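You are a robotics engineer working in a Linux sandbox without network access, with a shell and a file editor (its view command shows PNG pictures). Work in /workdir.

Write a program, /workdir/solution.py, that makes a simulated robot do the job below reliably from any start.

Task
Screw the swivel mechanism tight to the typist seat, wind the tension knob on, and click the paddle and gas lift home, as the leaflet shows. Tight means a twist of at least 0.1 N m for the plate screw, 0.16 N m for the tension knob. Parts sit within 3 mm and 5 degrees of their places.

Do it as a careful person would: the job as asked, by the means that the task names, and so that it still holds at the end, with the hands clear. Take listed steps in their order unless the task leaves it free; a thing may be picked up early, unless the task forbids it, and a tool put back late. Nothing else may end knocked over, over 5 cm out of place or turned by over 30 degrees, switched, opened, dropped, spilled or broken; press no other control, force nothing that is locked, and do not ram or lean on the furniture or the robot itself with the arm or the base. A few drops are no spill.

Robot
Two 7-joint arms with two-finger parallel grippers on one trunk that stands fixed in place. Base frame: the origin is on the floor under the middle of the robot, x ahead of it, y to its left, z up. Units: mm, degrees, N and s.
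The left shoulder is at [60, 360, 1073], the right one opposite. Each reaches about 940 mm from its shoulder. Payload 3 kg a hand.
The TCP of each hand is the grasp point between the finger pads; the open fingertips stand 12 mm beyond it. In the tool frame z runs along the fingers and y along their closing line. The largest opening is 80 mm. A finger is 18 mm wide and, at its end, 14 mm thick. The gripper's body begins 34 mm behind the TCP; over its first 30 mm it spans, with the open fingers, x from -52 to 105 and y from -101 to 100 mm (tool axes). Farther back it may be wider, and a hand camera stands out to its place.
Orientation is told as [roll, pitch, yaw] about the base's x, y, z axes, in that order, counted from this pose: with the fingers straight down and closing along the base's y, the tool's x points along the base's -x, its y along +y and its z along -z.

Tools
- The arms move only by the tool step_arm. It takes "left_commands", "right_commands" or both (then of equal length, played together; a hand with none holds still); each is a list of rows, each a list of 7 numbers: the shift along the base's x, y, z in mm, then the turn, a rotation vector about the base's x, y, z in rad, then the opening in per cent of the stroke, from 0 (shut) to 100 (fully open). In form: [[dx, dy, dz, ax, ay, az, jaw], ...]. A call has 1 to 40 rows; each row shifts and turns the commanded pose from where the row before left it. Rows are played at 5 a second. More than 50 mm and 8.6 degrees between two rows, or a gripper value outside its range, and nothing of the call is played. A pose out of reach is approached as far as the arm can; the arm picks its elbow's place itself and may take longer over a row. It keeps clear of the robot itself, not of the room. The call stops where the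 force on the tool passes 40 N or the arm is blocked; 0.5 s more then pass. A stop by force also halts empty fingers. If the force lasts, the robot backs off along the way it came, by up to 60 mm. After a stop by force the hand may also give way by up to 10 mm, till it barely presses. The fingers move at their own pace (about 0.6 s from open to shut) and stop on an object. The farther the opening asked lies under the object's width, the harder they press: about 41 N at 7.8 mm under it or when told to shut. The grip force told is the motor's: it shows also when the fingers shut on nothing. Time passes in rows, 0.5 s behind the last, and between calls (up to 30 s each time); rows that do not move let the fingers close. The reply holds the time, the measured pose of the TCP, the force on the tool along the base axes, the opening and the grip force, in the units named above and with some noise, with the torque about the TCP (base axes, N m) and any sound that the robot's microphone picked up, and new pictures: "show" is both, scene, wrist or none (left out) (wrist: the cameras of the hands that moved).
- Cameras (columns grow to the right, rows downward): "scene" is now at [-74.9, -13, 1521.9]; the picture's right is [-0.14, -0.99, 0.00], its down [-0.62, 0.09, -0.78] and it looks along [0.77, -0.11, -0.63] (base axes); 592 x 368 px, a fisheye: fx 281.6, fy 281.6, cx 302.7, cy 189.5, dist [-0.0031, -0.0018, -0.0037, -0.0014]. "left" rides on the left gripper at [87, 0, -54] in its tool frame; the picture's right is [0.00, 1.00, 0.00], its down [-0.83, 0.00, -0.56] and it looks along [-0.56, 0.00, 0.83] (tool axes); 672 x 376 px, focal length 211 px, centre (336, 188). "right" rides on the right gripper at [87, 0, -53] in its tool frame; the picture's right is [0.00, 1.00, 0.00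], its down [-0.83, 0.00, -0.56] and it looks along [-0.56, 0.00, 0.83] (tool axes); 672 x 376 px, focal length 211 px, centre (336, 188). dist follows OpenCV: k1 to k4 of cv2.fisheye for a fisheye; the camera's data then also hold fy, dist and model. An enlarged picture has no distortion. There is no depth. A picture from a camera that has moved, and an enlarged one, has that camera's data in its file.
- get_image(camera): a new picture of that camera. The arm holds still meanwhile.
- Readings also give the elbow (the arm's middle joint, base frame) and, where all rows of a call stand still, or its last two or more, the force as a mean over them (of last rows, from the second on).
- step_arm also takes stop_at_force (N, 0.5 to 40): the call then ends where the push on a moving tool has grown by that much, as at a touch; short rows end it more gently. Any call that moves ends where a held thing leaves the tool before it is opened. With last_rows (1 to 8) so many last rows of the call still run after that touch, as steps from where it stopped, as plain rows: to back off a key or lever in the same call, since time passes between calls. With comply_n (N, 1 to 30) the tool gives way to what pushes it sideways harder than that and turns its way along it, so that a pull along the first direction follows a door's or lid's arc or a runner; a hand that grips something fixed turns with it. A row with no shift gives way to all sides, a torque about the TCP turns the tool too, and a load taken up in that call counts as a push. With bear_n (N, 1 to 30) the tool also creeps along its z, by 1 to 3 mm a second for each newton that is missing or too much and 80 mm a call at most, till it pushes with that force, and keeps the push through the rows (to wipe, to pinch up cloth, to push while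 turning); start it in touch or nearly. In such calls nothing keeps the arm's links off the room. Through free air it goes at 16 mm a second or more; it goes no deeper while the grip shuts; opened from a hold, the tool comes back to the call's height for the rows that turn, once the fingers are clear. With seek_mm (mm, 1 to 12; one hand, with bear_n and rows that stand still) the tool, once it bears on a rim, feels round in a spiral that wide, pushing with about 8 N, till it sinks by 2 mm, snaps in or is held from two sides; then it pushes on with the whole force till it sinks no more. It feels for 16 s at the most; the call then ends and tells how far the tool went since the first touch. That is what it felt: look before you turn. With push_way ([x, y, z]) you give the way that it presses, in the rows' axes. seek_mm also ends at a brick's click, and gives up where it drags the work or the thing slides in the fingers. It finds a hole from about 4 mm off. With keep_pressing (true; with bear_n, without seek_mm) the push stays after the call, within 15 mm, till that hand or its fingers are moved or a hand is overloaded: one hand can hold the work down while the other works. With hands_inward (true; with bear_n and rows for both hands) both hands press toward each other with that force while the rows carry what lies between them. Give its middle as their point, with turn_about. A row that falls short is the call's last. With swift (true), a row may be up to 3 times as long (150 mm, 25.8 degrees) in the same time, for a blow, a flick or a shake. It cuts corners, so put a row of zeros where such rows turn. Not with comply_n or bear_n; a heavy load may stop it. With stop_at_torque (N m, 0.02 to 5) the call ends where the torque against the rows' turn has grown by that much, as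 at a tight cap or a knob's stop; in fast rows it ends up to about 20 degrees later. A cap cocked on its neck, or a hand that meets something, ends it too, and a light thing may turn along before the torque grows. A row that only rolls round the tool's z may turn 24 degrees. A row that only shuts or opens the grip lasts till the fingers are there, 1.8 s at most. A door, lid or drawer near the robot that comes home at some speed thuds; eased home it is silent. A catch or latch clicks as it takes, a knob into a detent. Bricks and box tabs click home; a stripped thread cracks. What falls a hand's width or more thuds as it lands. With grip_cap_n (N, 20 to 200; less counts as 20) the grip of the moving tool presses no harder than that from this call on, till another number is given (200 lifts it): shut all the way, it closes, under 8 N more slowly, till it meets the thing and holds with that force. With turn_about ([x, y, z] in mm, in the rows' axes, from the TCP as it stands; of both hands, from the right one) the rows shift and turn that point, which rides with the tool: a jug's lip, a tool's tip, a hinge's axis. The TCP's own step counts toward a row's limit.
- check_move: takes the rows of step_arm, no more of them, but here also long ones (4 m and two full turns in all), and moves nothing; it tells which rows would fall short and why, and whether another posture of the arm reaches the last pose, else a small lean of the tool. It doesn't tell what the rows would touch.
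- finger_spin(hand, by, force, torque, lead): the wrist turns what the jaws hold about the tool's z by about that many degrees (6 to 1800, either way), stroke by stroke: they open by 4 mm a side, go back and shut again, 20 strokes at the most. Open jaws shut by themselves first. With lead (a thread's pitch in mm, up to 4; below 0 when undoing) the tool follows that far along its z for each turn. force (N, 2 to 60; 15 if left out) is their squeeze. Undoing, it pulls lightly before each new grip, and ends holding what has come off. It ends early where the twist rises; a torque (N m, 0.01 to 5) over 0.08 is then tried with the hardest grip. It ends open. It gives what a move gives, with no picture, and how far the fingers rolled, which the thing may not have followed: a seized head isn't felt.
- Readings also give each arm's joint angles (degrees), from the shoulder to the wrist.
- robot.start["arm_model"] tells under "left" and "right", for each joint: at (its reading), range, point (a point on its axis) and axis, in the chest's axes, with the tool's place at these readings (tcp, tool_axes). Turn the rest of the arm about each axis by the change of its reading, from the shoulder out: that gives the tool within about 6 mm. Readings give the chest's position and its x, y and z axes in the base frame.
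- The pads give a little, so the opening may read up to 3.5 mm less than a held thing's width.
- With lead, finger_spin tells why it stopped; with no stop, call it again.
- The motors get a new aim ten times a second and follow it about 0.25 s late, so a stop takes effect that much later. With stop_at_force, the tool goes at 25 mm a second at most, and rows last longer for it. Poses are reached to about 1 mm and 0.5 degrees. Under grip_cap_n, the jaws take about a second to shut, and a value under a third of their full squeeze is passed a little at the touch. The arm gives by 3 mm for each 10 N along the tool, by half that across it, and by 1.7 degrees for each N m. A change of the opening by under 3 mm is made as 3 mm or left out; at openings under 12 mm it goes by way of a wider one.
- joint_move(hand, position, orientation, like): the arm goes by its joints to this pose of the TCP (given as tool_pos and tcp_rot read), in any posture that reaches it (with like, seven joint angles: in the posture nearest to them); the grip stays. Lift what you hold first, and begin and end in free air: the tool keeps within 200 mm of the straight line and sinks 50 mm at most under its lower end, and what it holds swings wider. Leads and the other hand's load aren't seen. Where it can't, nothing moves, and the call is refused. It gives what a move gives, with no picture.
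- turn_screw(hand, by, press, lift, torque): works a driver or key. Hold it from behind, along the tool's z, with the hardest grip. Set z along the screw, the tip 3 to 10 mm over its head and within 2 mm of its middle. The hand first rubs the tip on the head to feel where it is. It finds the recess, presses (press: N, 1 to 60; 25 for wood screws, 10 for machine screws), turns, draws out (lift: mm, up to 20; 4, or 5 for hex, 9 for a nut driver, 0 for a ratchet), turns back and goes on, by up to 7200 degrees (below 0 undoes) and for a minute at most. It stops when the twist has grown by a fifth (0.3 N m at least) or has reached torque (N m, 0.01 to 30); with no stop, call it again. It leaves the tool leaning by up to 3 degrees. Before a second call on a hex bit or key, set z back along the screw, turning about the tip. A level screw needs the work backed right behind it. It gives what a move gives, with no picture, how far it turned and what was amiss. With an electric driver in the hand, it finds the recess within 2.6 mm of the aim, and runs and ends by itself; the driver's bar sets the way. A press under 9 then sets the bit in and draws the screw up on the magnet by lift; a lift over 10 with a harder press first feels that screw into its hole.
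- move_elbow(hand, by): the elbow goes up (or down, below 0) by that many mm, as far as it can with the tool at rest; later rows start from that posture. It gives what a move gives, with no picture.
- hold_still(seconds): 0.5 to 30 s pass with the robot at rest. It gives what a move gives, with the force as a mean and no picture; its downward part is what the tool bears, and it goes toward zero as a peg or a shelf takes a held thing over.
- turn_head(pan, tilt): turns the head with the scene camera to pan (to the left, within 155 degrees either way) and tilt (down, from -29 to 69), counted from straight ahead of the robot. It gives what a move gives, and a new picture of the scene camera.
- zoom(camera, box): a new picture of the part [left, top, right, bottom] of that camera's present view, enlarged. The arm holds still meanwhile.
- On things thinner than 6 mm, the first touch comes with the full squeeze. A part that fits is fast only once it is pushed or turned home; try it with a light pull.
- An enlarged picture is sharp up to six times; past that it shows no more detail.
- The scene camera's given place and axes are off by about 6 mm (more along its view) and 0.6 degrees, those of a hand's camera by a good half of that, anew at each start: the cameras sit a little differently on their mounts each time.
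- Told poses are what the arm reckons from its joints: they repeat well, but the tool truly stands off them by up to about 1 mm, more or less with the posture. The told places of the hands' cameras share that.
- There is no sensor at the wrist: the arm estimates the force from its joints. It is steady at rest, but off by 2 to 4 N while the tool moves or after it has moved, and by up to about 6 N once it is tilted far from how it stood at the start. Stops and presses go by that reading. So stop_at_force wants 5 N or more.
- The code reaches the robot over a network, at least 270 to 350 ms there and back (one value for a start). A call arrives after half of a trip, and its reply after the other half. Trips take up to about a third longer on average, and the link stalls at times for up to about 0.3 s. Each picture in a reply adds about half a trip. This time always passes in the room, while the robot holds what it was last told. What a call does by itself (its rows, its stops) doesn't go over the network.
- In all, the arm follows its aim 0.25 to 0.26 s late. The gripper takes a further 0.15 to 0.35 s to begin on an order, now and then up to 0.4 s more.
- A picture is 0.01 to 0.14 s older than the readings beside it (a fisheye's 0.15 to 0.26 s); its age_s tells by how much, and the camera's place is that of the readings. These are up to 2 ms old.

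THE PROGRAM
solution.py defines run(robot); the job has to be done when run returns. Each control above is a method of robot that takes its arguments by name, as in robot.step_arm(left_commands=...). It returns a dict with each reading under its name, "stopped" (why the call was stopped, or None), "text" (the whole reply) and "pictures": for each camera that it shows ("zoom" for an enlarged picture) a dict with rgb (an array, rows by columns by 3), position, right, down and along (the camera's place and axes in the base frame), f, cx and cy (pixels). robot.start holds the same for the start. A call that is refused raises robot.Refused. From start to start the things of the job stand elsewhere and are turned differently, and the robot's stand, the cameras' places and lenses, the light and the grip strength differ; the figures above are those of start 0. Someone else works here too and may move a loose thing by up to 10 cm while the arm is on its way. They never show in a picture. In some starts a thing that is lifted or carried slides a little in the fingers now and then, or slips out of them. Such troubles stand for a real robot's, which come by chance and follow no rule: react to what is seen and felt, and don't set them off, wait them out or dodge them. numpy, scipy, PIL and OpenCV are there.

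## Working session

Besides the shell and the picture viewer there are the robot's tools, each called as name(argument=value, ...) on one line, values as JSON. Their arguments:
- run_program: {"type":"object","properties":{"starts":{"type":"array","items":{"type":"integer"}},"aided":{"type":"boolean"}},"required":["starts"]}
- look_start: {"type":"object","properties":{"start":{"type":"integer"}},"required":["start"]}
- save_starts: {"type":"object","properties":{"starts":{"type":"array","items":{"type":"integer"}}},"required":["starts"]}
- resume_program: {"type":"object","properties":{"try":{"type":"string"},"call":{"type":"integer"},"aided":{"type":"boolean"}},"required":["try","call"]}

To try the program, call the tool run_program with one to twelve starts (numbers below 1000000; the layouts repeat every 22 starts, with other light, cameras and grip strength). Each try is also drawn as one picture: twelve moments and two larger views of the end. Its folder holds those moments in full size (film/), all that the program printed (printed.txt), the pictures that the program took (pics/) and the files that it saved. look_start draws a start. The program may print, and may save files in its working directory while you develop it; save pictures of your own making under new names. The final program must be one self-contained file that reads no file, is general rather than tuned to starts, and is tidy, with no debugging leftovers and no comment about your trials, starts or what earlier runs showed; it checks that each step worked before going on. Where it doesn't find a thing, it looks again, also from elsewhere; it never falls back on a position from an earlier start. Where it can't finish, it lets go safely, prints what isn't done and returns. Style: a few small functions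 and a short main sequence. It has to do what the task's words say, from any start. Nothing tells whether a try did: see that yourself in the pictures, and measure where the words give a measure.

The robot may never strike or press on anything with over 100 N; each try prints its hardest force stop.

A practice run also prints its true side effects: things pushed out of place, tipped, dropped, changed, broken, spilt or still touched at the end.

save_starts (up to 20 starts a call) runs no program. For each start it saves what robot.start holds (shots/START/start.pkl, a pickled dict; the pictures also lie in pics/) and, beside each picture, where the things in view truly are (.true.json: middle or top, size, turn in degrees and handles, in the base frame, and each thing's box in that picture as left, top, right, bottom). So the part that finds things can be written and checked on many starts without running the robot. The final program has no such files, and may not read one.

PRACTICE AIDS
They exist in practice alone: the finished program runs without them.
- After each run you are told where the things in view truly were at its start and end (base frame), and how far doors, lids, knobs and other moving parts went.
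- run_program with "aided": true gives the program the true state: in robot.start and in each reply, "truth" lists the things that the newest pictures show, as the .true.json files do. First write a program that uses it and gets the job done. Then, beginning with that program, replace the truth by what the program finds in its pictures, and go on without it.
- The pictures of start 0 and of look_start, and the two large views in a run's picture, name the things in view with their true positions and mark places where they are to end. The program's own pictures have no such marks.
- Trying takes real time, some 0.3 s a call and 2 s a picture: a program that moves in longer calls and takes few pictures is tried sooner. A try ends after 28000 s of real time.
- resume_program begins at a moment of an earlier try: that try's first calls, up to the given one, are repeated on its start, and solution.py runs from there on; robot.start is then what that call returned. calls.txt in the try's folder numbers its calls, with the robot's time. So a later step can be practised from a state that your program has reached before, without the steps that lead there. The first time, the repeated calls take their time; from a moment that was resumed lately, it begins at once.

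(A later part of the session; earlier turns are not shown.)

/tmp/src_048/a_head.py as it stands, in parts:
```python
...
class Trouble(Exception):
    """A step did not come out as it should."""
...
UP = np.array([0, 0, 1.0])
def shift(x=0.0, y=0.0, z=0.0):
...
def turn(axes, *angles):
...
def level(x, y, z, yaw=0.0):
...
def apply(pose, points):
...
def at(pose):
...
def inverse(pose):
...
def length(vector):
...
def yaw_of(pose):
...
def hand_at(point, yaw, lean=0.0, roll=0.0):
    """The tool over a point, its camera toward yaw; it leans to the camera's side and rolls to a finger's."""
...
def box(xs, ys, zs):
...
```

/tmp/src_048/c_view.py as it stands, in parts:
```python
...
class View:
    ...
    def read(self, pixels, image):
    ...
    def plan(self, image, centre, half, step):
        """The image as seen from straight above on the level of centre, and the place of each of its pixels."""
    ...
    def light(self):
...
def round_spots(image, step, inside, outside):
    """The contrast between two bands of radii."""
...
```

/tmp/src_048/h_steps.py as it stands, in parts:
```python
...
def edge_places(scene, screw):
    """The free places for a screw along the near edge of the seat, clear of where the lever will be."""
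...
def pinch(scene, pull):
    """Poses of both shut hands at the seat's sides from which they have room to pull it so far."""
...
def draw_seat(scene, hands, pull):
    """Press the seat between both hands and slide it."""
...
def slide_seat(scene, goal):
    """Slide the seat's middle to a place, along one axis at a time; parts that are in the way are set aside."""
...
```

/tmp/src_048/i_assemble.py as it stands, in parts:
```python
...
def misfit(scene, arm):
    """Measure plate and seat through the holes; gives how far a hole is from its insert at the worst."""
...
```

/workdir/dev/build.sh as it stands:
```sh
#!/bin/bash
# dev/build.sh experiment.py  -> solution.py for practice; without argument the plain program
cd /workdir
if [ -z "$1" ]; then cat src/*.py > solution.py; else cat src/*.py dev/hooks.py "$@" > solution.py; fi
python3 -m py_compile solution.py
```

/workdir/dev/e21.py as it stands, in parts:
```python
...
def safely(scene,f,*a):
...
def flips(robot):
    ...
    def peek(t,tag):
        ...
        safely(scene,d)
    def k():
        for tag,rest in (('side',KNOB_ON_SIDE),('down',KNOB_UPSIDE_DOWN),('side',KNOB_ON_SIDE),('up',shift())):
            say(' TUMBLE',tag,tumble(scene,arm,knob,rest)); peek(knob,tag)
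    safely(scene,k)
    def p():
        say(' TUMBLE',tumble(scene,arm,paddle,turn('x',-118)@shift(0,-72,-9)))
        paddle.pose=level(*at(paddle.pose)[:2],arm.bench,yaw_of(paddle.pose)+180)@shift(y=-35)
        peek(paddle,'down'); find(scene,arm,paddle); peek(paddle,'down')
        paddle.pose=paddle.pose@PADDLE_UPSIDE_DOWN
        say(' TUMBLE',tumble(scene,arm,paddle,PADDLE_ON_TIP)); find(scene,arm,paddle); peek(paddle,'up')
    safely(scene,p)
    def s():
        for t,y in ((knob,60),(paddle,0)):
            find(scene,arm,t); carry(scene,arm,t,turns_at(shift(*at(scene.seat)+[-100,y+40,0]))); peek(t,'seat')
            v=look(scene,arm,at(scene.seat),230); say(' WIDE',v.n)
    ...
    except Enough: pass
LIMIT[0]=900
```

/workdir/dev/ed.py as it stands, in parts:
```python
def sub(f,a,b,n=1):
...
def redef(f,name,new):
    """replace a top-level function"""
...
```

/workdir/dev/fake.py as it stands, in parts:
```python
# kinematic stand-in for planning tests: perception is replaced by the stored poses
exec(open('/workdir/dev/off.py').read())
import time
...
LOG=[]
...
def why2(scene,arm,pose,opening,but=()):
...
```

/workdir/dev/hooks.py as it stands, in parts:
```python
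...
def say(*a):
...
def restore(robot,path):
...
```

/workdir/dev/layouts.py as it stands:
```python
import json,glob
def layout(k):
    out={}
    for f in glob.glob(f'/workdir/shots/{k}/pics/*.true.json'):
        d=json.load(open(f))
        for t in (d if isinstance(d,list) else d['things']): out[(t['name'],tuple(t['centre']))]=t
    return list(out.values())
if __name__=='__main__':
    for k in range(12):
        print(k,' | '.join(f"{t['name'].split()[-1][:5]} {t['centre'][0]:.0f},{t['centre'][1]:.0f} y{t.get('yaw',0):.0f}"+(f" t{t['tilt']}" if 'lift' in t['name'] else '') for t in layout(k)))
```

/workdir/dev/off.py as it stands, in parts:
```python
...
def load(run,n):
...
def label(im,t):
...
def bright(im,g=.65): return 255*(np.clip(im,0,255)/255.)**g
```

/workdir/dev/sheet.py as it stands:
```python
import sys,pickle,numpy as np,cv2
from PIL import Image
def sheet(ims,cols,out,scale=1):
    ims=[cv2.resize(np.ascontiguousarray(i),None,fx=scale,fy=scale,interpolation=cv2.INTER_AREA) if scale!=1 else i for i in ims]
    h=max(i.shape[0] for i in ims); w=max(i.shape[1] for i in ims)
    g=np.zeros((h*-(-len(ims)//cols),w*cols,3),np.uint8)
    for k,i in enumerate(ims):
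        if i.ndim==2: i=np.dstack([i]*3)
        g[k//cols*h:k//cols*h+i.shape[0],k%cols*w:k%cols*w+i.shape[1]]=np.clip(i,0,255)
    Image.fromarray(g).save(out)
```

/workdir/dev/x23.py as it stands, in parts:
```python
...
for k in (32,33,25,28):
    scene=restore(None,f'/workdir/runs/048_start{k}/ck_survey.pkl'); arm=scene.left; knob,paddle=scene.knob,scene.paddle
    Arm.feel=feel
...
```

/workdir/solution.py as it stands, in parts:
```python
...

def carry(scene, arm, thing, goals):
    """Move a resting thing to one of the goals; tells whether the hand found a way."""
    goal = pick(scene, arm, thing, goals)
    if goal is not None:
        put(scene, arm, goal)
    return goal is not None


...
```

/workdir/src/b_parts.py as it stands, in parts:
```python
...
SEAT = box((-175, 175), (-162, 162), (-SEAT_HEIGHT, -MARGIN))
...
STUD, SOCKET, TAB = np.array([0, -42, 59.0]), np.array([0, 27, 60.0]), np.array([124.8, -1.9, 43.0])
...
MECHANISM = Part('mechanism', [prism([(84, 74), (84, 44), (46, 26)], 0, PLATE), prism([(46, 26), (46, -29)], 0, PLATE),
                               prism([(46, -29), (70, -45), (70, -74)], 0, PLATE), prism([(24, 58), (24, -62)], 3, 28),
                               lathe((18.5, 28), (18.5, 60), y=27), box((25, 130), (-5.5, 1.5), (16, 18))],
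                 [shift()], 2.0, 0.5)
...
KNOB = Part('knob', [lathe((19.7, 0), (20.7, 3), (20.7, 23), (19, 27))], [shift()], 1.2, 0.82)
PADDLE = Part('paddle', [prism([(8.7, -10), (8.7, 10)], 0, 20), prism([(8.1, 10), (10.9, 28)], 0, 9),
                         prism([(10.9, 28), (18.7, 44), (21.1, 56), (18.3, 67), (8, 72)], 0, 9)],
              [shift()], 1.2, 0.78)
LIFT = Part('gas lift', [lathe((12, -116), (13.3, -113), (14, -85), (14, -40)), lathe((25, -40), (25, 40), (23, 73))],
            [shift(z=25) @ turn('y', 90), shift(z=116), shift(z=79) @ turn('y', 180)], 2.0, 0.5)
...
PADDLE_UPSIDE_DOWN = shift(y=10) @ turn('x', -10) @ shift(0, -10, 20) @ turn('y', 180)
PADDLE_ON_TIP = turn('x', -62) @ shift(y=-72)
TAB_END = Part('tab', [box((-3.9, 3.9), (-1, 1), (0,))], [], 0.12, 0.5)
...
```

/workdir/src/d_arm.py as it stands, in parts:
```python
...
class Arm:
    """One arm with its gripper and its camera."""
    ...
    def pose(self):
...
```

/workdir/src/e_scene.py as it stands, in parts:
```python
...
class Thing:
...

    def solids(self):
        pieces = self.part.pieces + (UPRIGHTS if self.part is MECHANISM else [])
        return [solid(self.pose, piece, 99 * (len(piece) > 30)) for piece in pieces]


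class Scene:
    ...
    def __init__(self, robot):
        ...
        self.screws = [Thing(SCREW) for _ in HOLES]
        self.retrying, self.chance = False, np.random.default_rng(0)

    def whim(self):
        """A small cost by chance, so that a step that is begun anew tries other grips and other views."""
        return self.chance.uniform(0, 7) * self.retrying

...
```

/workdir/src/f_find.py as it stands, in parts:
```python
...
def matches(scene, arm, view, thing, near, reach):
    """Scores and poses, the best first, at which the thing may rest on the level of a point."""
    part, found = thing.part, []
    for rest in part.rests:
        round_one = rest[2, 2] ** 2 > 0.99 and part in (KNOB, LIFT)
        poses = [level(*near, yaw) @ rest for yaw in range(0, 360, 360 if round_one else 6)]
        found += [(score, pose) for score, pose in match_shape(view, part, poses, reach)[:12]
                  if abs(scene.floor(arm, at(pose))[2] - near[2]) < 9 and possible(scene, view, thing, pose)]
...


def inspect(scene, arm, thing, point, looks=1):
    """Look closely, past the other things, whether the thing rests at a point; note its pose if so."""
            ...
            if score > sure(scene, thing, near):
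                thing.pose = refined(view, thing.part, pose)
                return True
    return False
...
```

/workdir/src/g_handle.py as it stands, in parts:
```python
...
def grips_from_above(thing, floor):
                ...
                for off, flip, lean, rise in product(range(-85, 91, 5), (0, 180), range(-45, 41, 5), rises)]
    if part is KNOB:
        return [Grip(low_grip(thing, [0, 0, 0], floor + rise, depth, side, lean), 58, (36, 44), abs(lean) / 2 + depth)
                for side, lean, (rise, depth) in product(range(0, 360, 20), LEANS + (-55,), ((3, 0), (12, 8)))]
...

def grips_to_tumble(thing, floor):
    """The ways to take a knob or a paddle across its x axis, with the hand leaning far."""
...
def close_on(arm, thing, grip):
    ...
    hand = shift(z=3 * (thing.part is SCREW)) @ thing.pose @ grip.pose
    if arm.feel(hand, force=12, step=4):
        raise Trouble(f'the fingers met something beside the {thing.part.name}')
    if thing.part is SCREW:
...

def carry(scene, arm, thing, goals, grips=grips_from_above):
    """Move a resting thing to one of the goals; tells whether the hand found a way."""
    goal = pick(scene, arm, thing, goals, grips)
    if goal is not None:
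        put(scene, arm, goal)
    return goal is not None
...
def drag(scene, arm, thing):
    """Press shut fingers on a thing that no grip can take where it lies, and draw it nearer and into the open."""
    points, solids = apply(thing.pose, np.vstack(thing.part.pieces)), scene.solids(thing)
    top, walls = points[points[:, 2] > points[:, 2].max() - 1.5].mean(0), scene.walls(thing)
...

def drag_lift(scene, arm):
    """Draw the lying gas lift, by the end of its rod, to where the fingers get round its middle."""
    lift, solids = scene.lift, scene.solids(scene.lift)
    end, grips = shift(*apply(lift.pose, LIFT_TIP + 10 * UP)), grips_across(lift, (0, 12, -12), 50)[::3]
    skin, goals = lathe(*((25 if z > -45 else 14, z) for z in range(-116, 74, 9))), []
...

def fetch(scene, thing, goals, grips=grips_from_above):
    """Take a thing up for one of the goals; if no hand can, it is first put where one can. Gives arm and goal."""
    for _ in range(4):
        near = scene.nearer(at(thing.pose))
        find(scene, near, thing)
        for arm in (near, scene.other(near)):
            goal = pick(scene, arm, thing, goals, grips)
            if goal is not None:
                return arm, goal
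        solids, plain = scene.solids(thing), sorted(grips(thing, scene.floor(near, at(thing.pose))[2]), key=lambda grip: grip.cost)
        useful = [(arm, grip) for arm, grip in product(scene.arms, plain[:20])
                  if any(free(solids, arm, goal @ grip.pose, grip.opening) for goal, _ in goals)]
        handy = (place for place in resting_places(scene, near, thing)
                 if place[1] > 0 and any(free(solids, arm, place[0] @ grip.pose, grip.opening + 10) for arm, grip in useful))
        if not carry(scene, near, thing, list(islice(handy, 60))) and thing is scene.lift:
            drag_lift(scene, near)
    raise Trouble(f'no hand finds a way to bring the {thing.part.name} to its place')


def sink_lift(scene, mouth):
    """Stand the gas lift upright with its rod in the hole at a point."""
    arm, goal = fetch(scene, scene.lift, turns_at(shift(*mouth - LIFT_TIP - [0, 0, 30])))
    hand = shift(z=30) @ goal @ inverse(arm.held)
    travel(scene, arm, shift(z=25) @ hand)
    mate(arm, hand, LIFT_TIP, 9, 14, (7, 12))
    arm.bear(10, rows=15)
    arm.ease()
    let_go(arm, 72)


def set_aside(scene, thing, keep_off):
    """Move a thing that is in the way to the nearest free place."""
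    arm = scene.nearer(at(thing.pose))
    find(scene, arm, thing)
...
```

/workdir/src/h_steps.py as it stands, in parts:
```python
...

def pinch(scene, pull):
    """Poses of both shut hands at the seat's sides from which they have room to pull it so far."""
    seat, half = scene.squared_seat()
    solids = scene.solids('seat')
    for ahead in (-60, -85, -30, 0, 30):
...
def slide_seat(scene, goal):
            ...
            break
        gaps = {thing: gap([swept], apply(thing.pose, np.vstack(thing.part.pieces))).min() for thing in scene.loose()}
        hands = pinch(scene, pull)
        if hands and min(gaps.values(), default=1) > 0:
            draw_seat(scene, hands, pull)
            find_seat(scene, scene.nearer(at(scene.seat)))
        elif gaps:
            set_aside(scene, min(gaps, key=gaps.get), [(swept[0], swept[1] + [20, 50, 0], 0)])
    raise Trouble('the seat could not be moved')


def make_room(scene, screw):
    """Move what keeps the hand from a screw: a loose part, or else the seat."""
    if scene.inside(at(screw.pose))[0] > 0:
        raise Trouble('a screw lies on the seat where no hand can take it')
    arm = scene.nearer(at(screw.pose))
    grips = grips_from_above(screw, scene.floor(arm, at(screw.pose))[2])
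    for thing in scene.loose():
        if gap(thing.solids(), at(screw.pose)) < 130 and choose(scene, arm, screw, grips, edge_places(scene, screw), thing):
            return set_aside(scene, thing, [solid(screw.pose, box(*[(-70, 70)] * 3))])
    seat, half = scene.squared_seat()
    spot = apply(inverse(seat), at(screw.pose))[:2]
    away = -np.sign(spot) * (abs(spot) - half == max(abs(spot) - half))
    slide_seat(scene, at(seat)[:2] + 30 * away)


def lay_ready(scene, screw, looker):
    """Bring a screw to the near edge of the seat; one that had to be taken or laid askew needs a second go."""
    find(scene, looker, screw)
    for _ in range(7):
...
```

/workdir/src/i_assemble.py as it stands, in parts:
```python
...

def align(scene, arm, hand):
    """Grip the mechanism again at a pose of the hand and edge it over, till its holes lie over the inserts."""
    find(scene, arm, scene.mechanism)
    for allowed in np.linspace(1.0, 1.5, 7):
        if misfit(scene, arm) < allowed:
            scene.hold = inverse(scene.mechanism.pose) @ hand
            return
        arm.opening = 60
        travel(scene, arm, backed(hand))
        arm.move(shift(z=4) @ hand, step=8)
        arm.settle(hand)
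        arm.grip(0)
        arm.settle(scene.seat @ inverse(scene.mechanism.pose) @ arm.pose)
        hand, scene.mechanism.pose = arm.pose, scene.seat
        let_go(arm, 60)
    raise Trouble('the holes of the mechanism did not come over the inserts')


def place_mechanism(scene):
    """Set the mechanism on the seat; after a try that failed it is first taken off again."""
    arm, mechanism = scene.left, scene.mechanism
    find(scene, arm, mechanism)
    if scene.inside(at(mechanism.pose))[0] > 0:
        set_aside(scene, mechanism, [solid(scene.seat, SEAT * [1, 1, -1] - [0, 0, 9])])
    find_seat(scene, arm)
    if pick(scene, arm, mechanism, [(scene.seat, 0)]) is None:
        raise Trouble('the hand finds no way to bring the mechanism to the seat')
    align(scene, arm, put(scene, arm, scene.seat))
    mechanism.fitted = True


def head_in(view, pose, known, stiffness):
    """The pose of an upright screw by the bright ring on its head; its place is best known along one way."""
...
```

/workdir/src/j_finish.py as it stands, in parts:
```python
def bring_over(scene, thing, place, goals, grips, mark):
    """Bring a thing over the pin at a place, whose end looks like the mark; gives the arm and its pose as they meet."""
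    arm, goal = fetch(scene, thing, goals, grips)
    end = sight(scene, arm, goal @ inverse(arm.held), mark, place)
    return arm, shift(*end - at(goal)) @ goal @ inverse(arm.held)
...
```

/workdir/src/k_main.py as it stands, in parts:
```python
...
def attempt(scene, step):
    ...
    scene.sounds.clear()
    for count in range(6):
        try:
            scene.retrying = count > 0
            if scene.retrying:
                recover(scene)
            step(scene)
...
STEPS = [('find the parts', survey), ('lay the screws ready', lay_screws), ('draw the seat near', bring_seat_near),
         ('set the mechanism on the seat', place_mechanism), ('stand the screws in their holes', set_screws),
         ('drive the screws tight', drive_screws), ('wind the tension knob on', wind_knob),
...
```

```bash
cd /workdir && cat > /tmp/e.py <<'E'
import sys; sys.path.insert(0,'/workdir/dev')
from ed import *
redef('src/g_handle.py','tumble','')
redef('src/g_handle.py','grips_to_tumble','''
def grips_to_tumble(thing, floor, leans=(35, -55, 55)):
    """The ways to take a knob or a paddle across its x axis, with the hand leaning far."""
    width, heights = (40, (8, 13.5, 19)) if thing.part is KNOB else (17, (4, 8))
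    return [Grip(inverse(thing.pose) @ hand_at(apply(thing.pose, height * UP), yaw_of(thing.pose) + side, lean),
                 width + 16, (width - 4, width + 4), abs(lean) / 10 + abs(height - 13) / 5)
            for height, side, lean in product(heights, (90, -90), leans)]
''')
sub('src/g_handle.py','''    if part is KNOB:
        return [Grip(low''','''    if part is KNOB and abs(thing.pose[2, 2]) < 0.9:
        return grips_to_tumble(thing, floor, LEANS)
    if part is KNOB:
        return [Grip(low''')
redef('src/g_handle.py','fetch','''
def fetch(scene, thing, goals, grips=grips_from_above):
    """Take a thing up for one of the goals; if no hand can, it is first put where one can. Gives arm and goal."""
    for _ in range(5):
        near = scene.nearer(at(thing.pose))
        find(scene, near, thing)
        for arm in (near, scene.other(near)):
            goal = pick(scene, arm, thing, goals, grips)
            if goal is not None:
                return arm, goal
        plain = sorted(grips(thing, scene.floor(near, at(thing.pose))[2]), key=lambda grip: grip.cost)
        solids = scene.solids(thing)
        useful = [(arm, grip) for arm, grip in product(scene.arms, plain[:20])
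                  if any(free(solids, arm, goal @ grip.pose, grip.opening) for goal, _ in goals)]
        handy = ((place, cost) for place, cost in resting_places(scene, near, thing)
                 if cost > 0 and any(free(solids, arm, place @ grip.pose, grip.opening + 10) for arm, grip in useful))
        if not carry(scene, near, thing, list(islice(handy, 60))):
            (drag_lift if thing.part is LIFT else drag)(scene, near, thing)
    raise Trouble(f'no hand finds a way to bring the {thing.part.name} to its place')


def turn_up(scene, thing):
    """Set a knob or a paddle the right way up if a fall has left it otherwise; the knob goes a quarter at a time."""
    for _ in range(5):
        near = scene.nearer(at(thing.pose))
        find(scene, near, thing)
        if thing.pose[2, 2] > 0.9:
            return
        rest = PADDLE_ON_TIP if thing.part is PADDLE else KNOB_ON_SIDE if thing.pose[2, 2] < -0.9 else shift()
        places = list(islice(resting_places(scene, near, thing, rest=rest), 0, 2000, 11))
        put(scene, *fetch(scene, thing, places, grips_to_tumble))
    raise Trouble(f'the {thing.part.name} could not be turned the right way up')
''')
sub('src/g_handle.py','''def drag_lift(scene, arm):''','''def drag_lift(scene, arm, lift):''')
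sub('src/g_handle.py','''    lift, solids = scene.lift, scene.solids(scene.lift)
''','''    solids = scene.solids(lift)
''')
sub('src/g_handle.py','''def carry(scene, arm, thing, goals, grips=grips_from_above):''','''def carry(scene, arm, thing, goals):''')
sub('src/g_handle.py','''    goal = pick(scene, arm, thing, goals, grips)
    if goal is not None:
        put(''','''    goal = pick(scene, arm, thing, goals)
    if goal is not None:
        put(''')
sub('src/g_handle.py','''    if arm.feel(hand, force=12, step=4):
''','''    if arm.feel(hand, force=12, step=4) and length(at(arm.pose) - at(hand)) > 15 * (thing.part is MECHANISM):
''')
sub('src/e_scene.py',"self.retrying, self.chance = False,","self.tries, self.chance = 0,")
sub('src/e_scene.py',"* self.retrying","* (self.tries > 0)")
sub('src/k_main.py','''    for count in range(6):
        try:
            scene.retrying = count > 0
            if scene.retrying:
''','''    for scene.tries in range(6):
        try:
            if scene.tries:
''')
redef('src/i_assemble.py','align','''
def align(scene, arm, hand):
    """Grip the mechanism again at a pose of the hand and edge it over, till its holes lie over the inserts."""
    for allowed in np.linspace(1.0, 1.5, 7):
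        find(scene, arm, scene.mechanism)
        if misfit(scene, arm) < allowed:
            scene.hold = inverse(scene.mechanism.pose) @ hand
            return
        off = (apply(scene.mechanism.pose, SOCKET) - at(hand))[:2]
        hand, arm.opening = shift(*off * (length(off) > 4)) @ hand, 60
        travel(scene, arm, backed(hand))
        arm.move(shift(z=4) @ hand, step=8)
        arm.settle(hand)
        arm.grip(0)
        arm.settle(scene.seat @ inverse(scene.mechanism.pose) @ arm.pose)
        hand, scene.mechanism.pose = arm.pose, scene.seat
        let_go(arm, 60)
    raise Trouble('the holes of the mechanism did not come over the inserts')
''')
redef('src/i_assemble.py','place_mechanism','''
def place_mechanism(scene):
    """Set the mechanism on the seat; after two tries that failed it is taken off, to see the inserts again."""
    arm, mechanism = scene.left, scene.mechanism
    find(scene, arm, mechanism)
    if scene.inside(at(mechanism.pose))[0] > 0 and scene.tries % 2 == 0:
        set_aside(scene, mechanism, [solid(scene.seat, SEAT * [1, 1, -1] - [0, 0, 9])])
    if scene.inside(at(mechanism.pose))[0] < 0:
        find_seat(scene, arm)
    if pick(scene, arm, mechanism, [(scene.seat, 0)]) is None:
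        raise Trouble('the hand finds no way to bring the mechanism to the seat')
    align(scene, arm, put(scene, arm, scene.seat))
    mechanism.fitted = True
''')
sub('src/h_steps.py','def pinch(scene, pull):','def pinch(scene, pull, *but):')
sub('src/h_steps.py',"solids = scene.solids('seat')","solids = scene.solids('seat', *but)")
sub('src/h_steps.py','''        gaps = {thing: gap([swept], apply(thing.pose, np.vstack(thing.part.pieces))).min() for thing in scene.loose()}
        hands = pinch(scene, pull)
        if hands and min(gaps.values(), default=1) > 0:
            draw_seat(scene, hands, pull)
            find_seat(scene, scene.nearer(at(scene.seat)))
        elif gaps:
            set_aside(scene, min(gaps, key=gaps.get), [(swept[0], swept[1] + [20, 50, 0], 0)])
''','''        hands = pinch(scene, pull)
        blockers = [thing for thing in scene.loose() if gap([swept], thing.points()).min() <= 0
                    or (not hands and pinch(scene, pull, thing))]
        if blockers:
            set_aside(scene, blockers[0], [(swept[0], swept[1] + [20, 50, 0], 0)])
        elif hands:
            draw_seat(scene, hands, pull)
            find_seat(scene, scene.nearer(at(scene.seat)))
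''')
redef('src/h_steps.py','make_room','''
def make_room(scene, screw):
    """Move what keeps the hand from a screw, a loose part or the seat; or else draw the screw into the open."""
    arm, on_seat = scene.nearer(at(screw.pose)), scene.inside(at(screw.pose))[0]
    grips, places = grips_from_above(screw, scene.floor(arm, at(screw.pose))[2]), edge_places(scene, screw)
    for thing in scene.loose():
        if gap(thing.solids(), at(screw.pose)) < 130 and choose(scene, arm, screw, grips, places, thing):
            return set_aside(scene, thing, [solid(screw.pose, box(*[(-70, 70)] * 3))])
    seat_first = -60 < on_seat < 0 and scene.tries % 2 == 0
    if not seat_first and drag(scene, arm, screw):
        return find(scene, arm, screw)
    if on_seat > 0:
        raise Trouble('a screw lies on the seat where no hand can take it')
    seat, half = scene.squared_seat()
    spot = apply(inverse(seat), at(screw.pose))[:2]
    away = -np.sign(spot) * (abs(spot) - half == max(abs(spot) - half))
    slide_seat(scene, at(seat)[:2] + 30 * away)
''')
sub('src/e_scene.py','''    def solids(self):
        pieces =''','''    def points(self):
        return apply(self.pose, np.vstack(self.part.pieces))

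    def solids(self):
        pieces =''')
sub('src/g_handle.py','points, solids = apply(thing.pose, np.vstack(thing.part.pieces)), scene.solids(thing)','points, solids = thing.points(), scene.solids(thing)')
sub('src/j_finish.py','''    arm, goal = fetch(scene, thing, goals, grips)
    end =''','''    turn_up(scene, thing)
    arm, goal = fetch(scene, thing, goals, grips)
    end =''')
sub('src/f_find.py','''    part, found = thing.part, []
    for rest in part.rests:
        round_one = rest[2, 2] ** 2 > 0.99 and part in (KNOB, LIFT)
        poses = [level(*near, yaw) @ rest for yaw in range(0, 360, 360 if round_one else 6)]
''','''    part, found, last = thing.part, [], 0 if thing.pose is None else yaw_of(thing.pose)
    for rest in part.rests:
        round_one = rest[2, 2] ** 2 > 0.99 and part in (KNOB, LIFT)
        poses = [level(*near, yaw) @ rest for yaw in ([last] if round_one else range(0, 360, 6))]
''')
E
python3 /tmp/e.py; sed -i 's/lambda r,s,a:say(. dragged./lambda r,s,a,t:say(" dragged"/' dev/hooks.py
cat > dev/x24.py <<'E'
exec(open('/workdir/dev/fake.py').read())
Arm.feel0=Arm.feel
def test(name,f):
    LOG.clear(); t0=time.time()
    try: r=f()
    except Trouble as e: r=e
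    print(name,r,LOG,round(time.time()-t0),flush=True)
_find=find
def find(scene,arm,t):
    if t.part is PADDLE and 0.3<t.pose[2,2]<.9: t.pose=shift(*scene.floor(arm,at(t.pose)))@turn('z',yaw_of(t.pose))
    _find(scene,arm,t)
for k in sys.argv[1:]:
    scene=restore(None,f'/workdir/runs/048_start{k}/ck_drive_screws.pkl'); arm=scene.left; knob,paddle=scene.knob,scene.paddle
    knob.pose=knob.pose@KNOB_UPSIDE_DOWN; paddle.pose=paddle.pose@PADDLE_UPSIDE_DOWN
    for t in (knob,paddle): was=at(t.pose); test(k+t.part.name,lambda:(turn_up(scene,t),was.round(),at(t.pose).round()))
E
nproc; for k in 22 24 25 26 27 29 31 32; do python3 dev/x24.py $k & done; wait
```

```text
2
24knob (None, array([896., 355., 767.]), array([807., 365., 740.])) ['l:knob(6)', 'l:knob(2)', 'l:knob(5)'] 24
29knob (None, array([588., 113., 766.]), array([559., 203., 739.])) ['l:knob(0)', 'l:knob(4)', 'l:knob(5)'] 30
32knob (None, array([944., 364., 767.]), array([811., 424., 740.])) ['l:knob(36)', 'l:knob(4)', 'l:knob(2)', 'l:knob(5)'] 33
31knob (None, array([899., 350., 767.]), array([810., 441., 740.])) ['l:knob(12)', 'l:knob(4)', 'l:knob(2)', 'l:knob(5)'] 33
27knob (None, array([800., 302., 767.]), array([730., 373., 740.])) ['l:knob(0)', 'l:knob(4)', 'l:knob(0)', 'l:knob(5)'] 34
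25knob (None, array([847., 158., 767.]), array([837., 208., 740.])) ['l:knob(8)', 'l:knob(4)', 'l:knob(0)', 'l:knob(5)'] 36
22knob (None, array([834., 154., 767.]), array([700., 254., 740.])) ['l:knob(8)', 'l:knob(4)', 'l:knob(0)', 'l:knob(5)'] 36
26knob (None, array([844., 316., 767.]), array([714., 426., 740.])) ['l:knob(0)', 'l:knob(4)', 'l:knob(0)', 'l:knob(5)'] 39
25paddle (None, array([868., 252., 761.]), array([804., 248., 740.])) ['l:paddle(24)', 'l:paddle(5)'] 11
22paddle (None, array([835., 318., 762.]), array([791., 314., 740.])) ['l:paddle(2)', 'l:paddle(5)'] 12
29paddle no hand finds a way to bring the paddle to its place [] 26
27paddle no hand finds a way to bring the paddle to its place [] 25
24paddle no hand finds a way to bring the paddle to its place [] 36
31paddle no hand finds a way to bring the paddle to its place [] 27
26paddle no hand finds a way to bring the paddle to its place [] 23
32paddle no hand finds a way to bring the paddle to its place [] 30
```

```bash
cd /workdir && sed -i "s/PADDLE_ON_TIP = turn('x', -62)/PADDLE_ON_TIP = turn('x', -70)/" src/b_parts.py && sed -i "s/leans=(35, -55, 55)/leans=(35, -45, -55)/" src/g_handle.py && cat > dev/x25.py <<'E'
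exec(open('/workdir/dev/fake.py').read())
for k in sys.argv[1:]:
    scene=restore(None,f'/workdir/runs/048_start{k}/ck_drive_screws.pkl'); arm=scene.left; knob,paddle=scene.knob,scene.paddle
    paddle.pose=paddle.pose@PADDLE_UPSIDE_DOWN
    places=list(islice(resting_places(scene, arm, paddle, rest=PADDLE_ON_TIP), 0, 2000, 11)); print(len(places),at(paddle.pose))
    for g in grips_to_tumble(paddle,740):
        h=paddle.pose@g.pose
        print(g.pose[2,3].round(),g.pose[:3,2],free(scene.solids(),arm,h,g.opening),why2(scene,arm,h,g.opening)[:2],sum(free(scene.solids(paddle),arm,p@g.pose,g.opening) for p,c in places))
E
python3 dev/x25.py 29 | cut -c1-200
```

```text
182 [879.08 170.63 760.83]
4.0 [0.   0.71 0.71] False [(-37.3, 'leaflet', [62, 0, -260]), (3.3, 'bench', [9, -30, 12])] 32
4.0 [ 0.   -0.57  0.82] True [(3.0, 'paddle', [-52, -17, -45]), (3.5, 'bench', [-9, -30, 12])] 0
4.0 [ 0.   -0.71  0.71] False [(-0.1, 'paddle', [-52, -17, -45]), (1.9, 'bench', [-52, -17, -45])] 0
4.0 [-0.   -0.42  0.91] True [(3.3, 'bench', [9, -30, 12])] 0
4.0 [0.   0.82 0.57] False [(-64.6, 'leaflet', [-62, 0, -260]), (3.5, 'bench', [-9, -30, 12])] 47
4.0 [0.   0.91 0.42] False [(-79.9, 'leaflet', [-62, 0, -260]), (1.9, 'bench', [-52, -17, -45])] 60
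8.0 [0.   0.71 0.71] False [(-38.0, 'leaflet', [62, 0, -260]), (-0.6, 'bench', [9, -30, 12])] 31
8.0 [ 0.   -0.57  0.82] False [(-1.0, 'paddle', [-52, -17, -45]), (-0.4, 'bench', [-9, -30, 12])] 0
8.0 [ 0.   -0.71  0.71] False [(-2.0, 'bench', [-52, -17, -45]), (-1.6, 'paddle', [-36, -17, -45])] 0
8.0 [-0.   -0.42  0.91] False [(-0.6, 'bench', [9, -30, 12])] 0
8.0 [0.   0.82 0.57] False [(-65.3, 'leaflet', [-62, 0, -260]), (-0.4, 'bench', [-9, -30, 12])] 48
8.0 [0.   0.91 0.42] False [(-79.2, 'leaflet', [-62, 0, -260]), (-2.0, 'bench', [-52, -17, -45])] 60
```

```bash
cd /workdir && sed -i 's/for t in (knob,paddle): was/for t in (paddle,): was/' dev/x24.py && (python3 dev/x24.py 22 24 25 26 & python3 dev/x24.py 27 29 31 32; wait)
```

```text
22paddle (None, array([835., 318., 762.]), array([797., 321., 740.])) ['l:paddle(2)', 'l:paddle(5)'] 3
27paddle no hand finds a way to bring the paddle to its place [] 7
24paddle no hand finds a way to bring the paddle to its place [] 8
25paddle (None, array([868., 252., 761.]), array([830., 255., 740.])) ['l:paddle(5)'] 1
29paddle no hand finds a way to bring the paddle to its place [] 6
31paddle no hand finds a way to bring the paddle to its place [] 6
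26paddle no hand finds a way to bring the paddle to its place [] 8
32paddle no hand finds a way to bring the paddle to its place [] 8
```

```bash
cd /workdir && cat > dev/x25.py <<'E'
exec(open('/workdir/dev/fake.py').read())
for k in sys.argv[1:]:
    scene=restore(None,f'/workdir/runs/048_start{k}/ck_drive_screws.pkl'); arm=scene.left; knob,paddle=scene.knob,scene.paddle
    paddle.pose=paddle.pose@PADDLE_UPSIDE_DOWN
    R=list(islice(resting_places(scene, arm, paddle), 0, 600)); print(len(R),at(R[0][0]),R[0][1])
    G=grips_from_above(paddle,740)
    print([ (round(g.cost),free(scene.solids(),arm,paddle.pose@g.pose,g.opening)) for g in G][:18], at(paddle.pose@G[0].pose))
    T=[g for g in grips_to_tumble(paddle,740) if g.pose[1,2]>0.5]
    for g in T: print(sum(free(scene.solids(paddle),arm,p@g.pose,g.opening+10) for p,c in R), why2(scene,arm,R[-1][0]@g.pose,g.opening+10))
E
python3 dev/x25.py 29 | cut -c1-400
```

```text
600 [879.08 170.63 760.83] 0.0
[(2, np.False_), (7, np.False_), (7, np.False_), (10, np.False_), (10, True), (14, np.False_), (14, True), (17, np.False_), (17, True), (2, np.False_), (7, np.False_), (7, np.False_), (10, True), (10, np.False_), (14, True), (14, np.False_), (17, False), (17, np.False_)] [879.08 170.63 754.8 ]
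136 [(1.4, 'paddle', [107, -13, -68]), (3.3, 'bench', [9, -36, 12])]
73 [(3.5, 'bench', [-9, -36, 12])]
0 [(1.9, 'bench', [-52, -17, -45])]
0 [(-2.4, 'paddle', [107, -13, -68]), (-0.6, 'bench', [9, -36, 12])]
0 [(-0.4, 'bench', [-9, -36, 12])]
0 [(-2.0, 'bench', [-52, -17, -45]), (3.4, 'paddle', [-52, 17, -82])]
```

```bash
cd /workdir && cat > dev/x25.py <<'E'
exec(open('/workdir/dev/fake.py').read())
scene=restore(None,f'/workdir/runs/048_start29/ck_drive_screws.pkl'); arm=scene.left; knob,paddle=scene.knob,scene.paddle
paddle.pose=paddle.pose@PADDLE_UPSIDE_DOWN
_c=carry
def carry(s,a,t,goals):
    print(len(goals),[(at(p).round(),round(yaw_of(p))) for p,c in goals[:5]])
    G=[g for g in grips_from_above(t,740) if free(s.solids(),a,t.pose@g.pose,g.opening)]
    print([(round(g.cost),sum(free(s.solids(t),a,p@g.pose,g.opening) for p,c in goals)) for g in G]); print(why2(s,a,goals[0][0]@G[0].pose,G[0].opening,(t,)),at(t.pose),s.left.bench,at(s.station))
    raise SystemExit
turn_up(scene,paddle)
E
python3 dev/x25.py 29 | cut -c1-400
```

```text
60 [(array([859., 171., 761.]), 56), (array([859., 171., 761.]), 101), (array([879., 151., 761.]), 56), (array([879., 151., 761.]), 101), (array([879., 191., 761.]), 56)]
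[(10, np.int64(0)), (14, np.int64(0)), (17, np.int64(0)), (10, np.int64(0)), (14, np.int64(0)), (17, np.int64(0)), (21, np.int64(0)), (24, np.int64(0)), (27, np.int64(0)), (17, np.int64(0)), (21, np.int64(0)), (24, np.int64(0))]
[(4.1, 'bench', [-9, -30, 12])] [879.08 170.63 760.83] 739.4 [ 803.97 -362.74  740.2 ]
```

```bash
cd /workdir && sed -i 's/list(islice(handy, 60))/list(islice(handy, 0, 240, 3))/' src/g_handle.py && cat >> dev/fake.py <<'E'
_drag=drag
def drag(scene,arm,thing):
    f=Arm.feel; Arm.feel=lambda s,goal,**k:(f(s,goal,**k),True)[1]
    try: r=_drag(scene,arm,thing)
    finally: Arm.feel=f
    LOG.append(f'drag {thing.part.name} {r}'); return r
E
(python3 dev/x24.py 22 24 25 26 & python3 dev/x24.py 27 29 31 32; wait)
```

```text
22paddle (None, array([835., 318., 762.]), array([797., 321., 740.])) ['l:paddle(2)', 'l:paddle(5)'] 4
27paddle (None, array([910., 332., 761.]), array([873., 335., 740.])) ['l:paddle(17)', 'l:paddle(5)'] 5
29paddle (None, array([879., 171., 761.]), array([854., 151., 739.])) ['l:paddle(10)', 'l:paddle(6)'] 4
24paddle (None, array([893., 286., 761.]), array([868., 266., 740.])) ['drag paddle True', 'l:paddle(5)'] 5
25paddle (None, array([868., 252., 761.]), array([830., 255., 740.])) ['l:paddle(5)'] 1
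31paddle (None, array([899., 432., 762.]), array([862., 435., 740.])) ['drag paddle True', 'drag paddle True', 'l:paddle(5)'] 6
26paddle (None, array([928., 403., 761.]), array([903., 383., 740.])) ['l:paddle(17)', 'l:paddle(6)'] 4
32paddle (None, array([941., 482., 761.]), array([916., 462., 740.])) ['l:paddle(24)', 'l:paddle(6)'] 3
```

```bash
cd /workdir && grep -h "inspect.*knob True" runs/048_start*/printed.txt | wc -l; cat > dev/x26.py <<'E'
exec(open('/workdir/dev/off.py').read())
import re
ims=[]
for k in range(22,34):
    for l in open(f'/workdir/runs/048_start{k}/printed.txt'):
        m=re.match(r' inspect (\d+) (knob|paddle) True \[ *(\S+) +(\S+) +(\S+) *\] y(\S+)',l)
        if m and m[2]=='knob':
            v=load(f'048_start{k}',int(m[1])); p=np.array([float(m[i]) for i in (3,4,5)])
            im,g=v.plan(v.light(),p+27*UP,16,.5); s=round_spots(im,.5,(0,3),(6,10))[26:-26,26:-26]
            ims.append((s.min(),k,v.n,label(cv2.resize(bright(np.nan_to_num(v.plan(v.rgb,p+27*UP,26,.4)[0]),.5),(130,130)),f'{s.min():.2f}')))
ims.sort(key=lambda e:e[0]); print([(round(float(e[0]),2),e[1]) for e in ims])
sheet([e[3] for e in ims[:16]],8,'/workdir/my/a.png',1)
E
python3 dev/x26.py
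```

```text
88
[(-1.56, 25), (-0.09, 33), (-0.08, 24), (-0.08, 23), (-0.08, 23), (-0.08, 28), (-0.07, 30), (-0.07, 28), (-0.07, 25), (-0.07, 27), (-0.07, 28), (-0.06, 28), (-0.06, 28), (-0.06, 28), (-0.06, 28), (-0.06, 24), (-0.06, 28), (-0.06, 24), (-0.06, 28), (-0.06, 28), (-0.06, 32), (-0.06, 28), (-0.06, 28), (-0.06, 28), (-0.06, 22), (-0.06, 32), (-0.06, 28), (-0.06, 32), (-0.06, 28), (-0.06, 32), (-0.06, 28), (-0.06, 28), (-0.06, 32), (-0.05, 33), (-0.05, 32), (-0.05, 32), (-0.05, 32), (-0.05, 29), (-0.05, 28), (-0.05, 32), (-0.05, 31), (-0.05, 28), (-0.05, 32), (-0.05, 32), (-0.05, 32), (-0.05, 27), (-0.05, 32), (-0.05, 32), (-0.05, 32), (-0.05, 28), (-0.05, 33), (-0.05, 28), (-0.05, 28), (-0.05, 29), (-0.05, 26), (-0.05, 32), (-0.05, 28), (-0.05, 28), (-0.05, 28), (-0.04, 28), (-0.04, 28), (-0.04, 28), (-0.04, 28), (-0.04, 28), (-0.04, 22), (-0.04, 26), (-0.04, 28), (-0.04, 31), (-0.04, 31), (-0.04, 28), (-0.04, 28), (-0.04, 28), (-0.04, 22), (-0.04, 32), (-0.03, 32), (-0.03, 32), (-0.03, 23), (-0.03, 32), (-0.03, 25), (-0.03, 32), (-0.03, 32), (-0.03, 28), (-0.03, 28), (-0.03, 32), (-0.03, 32), (-0.03, 32), (-0.03, 28), (-0.02, 28)]
```

View /workdir/my/a.png

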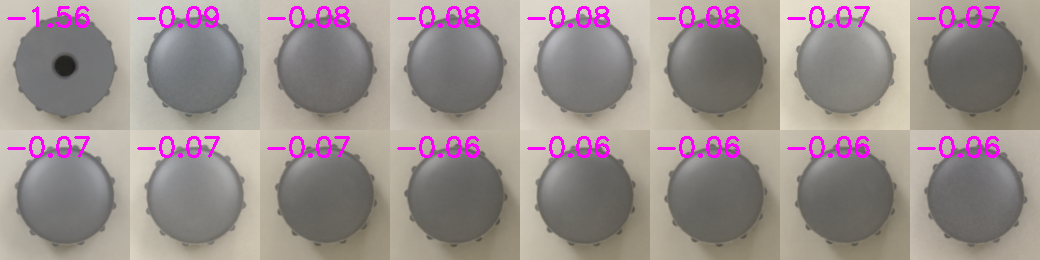

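```bash
cd /workdir && cat > /tmp/e.py <<'E'
import sys; sys.path.insert(0,'/workdir/dev')
from ed import *
sub('src/f_find.py','''    for rest in part.rests:
        round_one = rest[2, 2] ** 2 > 0.99 and part in (KNOB, LIFT)
        poses = [level(*near, yaw) @ rest for yaw in ([last] if round_one else range(0, 360, 6))]
''','''    for rest in part.rests + [KNOB_ON_SIDE] * (part is KNOB and thing.pose is not None):
        span = 0 if rest[2, 2] ** 2 > 0.99 and part in (KNOB, LIFT) else 87 if part is KNOB else 177
        poses = [level(*near, last + yaw) @ rest for yaw in range(-span, span + 1, 6)]
''')
sub('src/f_find.py','''def inspect(scene''','''def right_way_up(view, part, pose):
    """The pose, turned over if the view shows the bore of the knob or the slot of the paddle."""
    if part not in (KNOB, PADDLE) or pose[2, 2] < 0.9:
        return pose
    radius, over = (3, KNOB_UPSIDE_DOWN) if part is KNOB else (1, PADDLE_UPSIDE_DOWN)
    image, _ = view.plan(view.light(), apply(pose @ over, [0, 0, 0]), 14, 0.25)
    return pose @ over if round_spots(image, 0.25, (0, radius), (2 * radius + 2, 8.5))[44:-44, 44:-44].min() < -0.5 else pose


def inspect(scene''')
sub('src/f_find.py','''                thing.pose = refined(view, thing.part, pose)
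''','''                thing.pose = right_way_up(view, thing.part, refined(view, thing.part, pose))
''')
sub('dev/e21.py','''    for t in (knob,paddle):
        def d():
            find(scene,arm,t); was=at(t.pose); r=drag(scene,arm,t); say(' DRAG',r,was,at(t.pose)-was); find(scene,arm,t); say('   moved',at(t.pose)-was)
        safely(scene,d)
''','''    safely(scene,lambda:place_mechanism(scene))
    for t in (knob,paddle):
        def d():
            find(scene,arm,t); was=at(t.pose); r=drag(scene,arm,t); say(' DRAG',r,was,at(t.pose)-was); find(scene,arm,t); say('   moved',at(t.pose)-was)
        safely(scene,d)
    def tumble(thing,rest,grips=grips_to_tumble):
        places = list(islice(resting_places(scene, arm, thing, rest=rest), 0, 2000, 11))
        put(scene, *fetch(scene, thing, places, grips))
''')
s=open('/workdir/dev/e21.py').read()
a=s.index('    def k():'); b=s.index('    def s():')
s=s[:a]+'''    def k():
        for tag,rest in (('side',KNOB_ON_SIDE),('down',KNOB_UPSIDE_DOWN)):
            tumble(knob,rest); peek(knob,tag)
        turn_up(scene,knob); peek(knob,'up')
    safely(scene,k)
    def p():
        tumble(paddle,turn('x',-106)@shift(0,-72,-9),lambda t,f:grips_to_tumble(t,f,(-45,-50,-55)))
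        paddle.pose=level(*at(paddle.pose)[:2],arm.bench,yaw_of(paddle.pose)+180)@shift(y=-45)
        peek(paddle,'down'); find(scene,arm,paddle); peek(paddle,'down')
        if paddle.pose[2,2]>0: say('SLOT NOT SEEN'); return
        turn_up(scene,paddle); peek(paddle,'up')
    safely(scene,p)
'''+s[b:]
s=s.replace("shift(*at(scene.seat)+[-100,y+40,0])","shift(*at(scene.seat)+[-120,y,0])").replace('((knob,60),(paddle,0))','((knob,110),(paddle,-60))').replace('LIMIT[0]=900','LIMIT[0]=1300\ndef align(*a): pass')
open('/workdir/dev/e21.py','w').write(s)
E
python3 /tmp/e.py; dev/build.sh dev/e21.py; cat > dev/x25.py <<'E'
exec(open('/workdir/dev/fake.py').read())
for k in (32,25,28):
    scene=restore(None,f'/workdir/runs/048_start{k}/ck_survey.pkl'); arm=scene.left; knob,paddle=scene.knob,scene.paddle
    scene.mechanism.pose=scene.seat
    def tumble(thing,rest,grips=grips_to_tumble):
        places = list(islice(resting_places(scene, arm, thing, rest=rest), 0, 2000, 11))
        put(scene, *fetch(scene, thing, places, grips))
    try: tumble(paddle,turn('x',-106)@shift(0,-72,-9),lambda t,f:grips_to_tumble(t,f,(-45,-50,-55)))
    except Trouble as e: print(e)
    print(LOG); LOG.clear()
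E
python3 dev/x25.py
```

```text
no hand finds a way to bring the paddle to its place
['drag paddle False', 'drag paddle False', 'drag paddle False', 'drag paddle False', 'drag paddle False']
no hand finds a way to bring the paddle to its place
['drag paddle True', 'drag paddle True', 'drag paddle True', 'drag paddle True', 'drag paddle True']
no hand finds a way to bring the paddle to its place
['drag paddle True', 'drag paddle True', 'drag paddle True', 'drag paddle True', 'drag paddle True']
```

```bash
cd /workdir && sed -i "s/lambda t,f:grips_to_tumble(t,f,(-45,-50,-55))/lambda t,f:[g._replace(pose=shift(z=11.5)@g.pose) for g in grips_to_tumble(t,f,(-45,-50,-55))]/" dev/x25.py dev/e21.py && python3 dev/x25.py; dev/build.sh dev/e21.py
```

```text
['l:paddle(24)', 'l:paddle(6)']
['l:paddle(6)']
['l:paddle(21)', 'l:paddle(6)']
```

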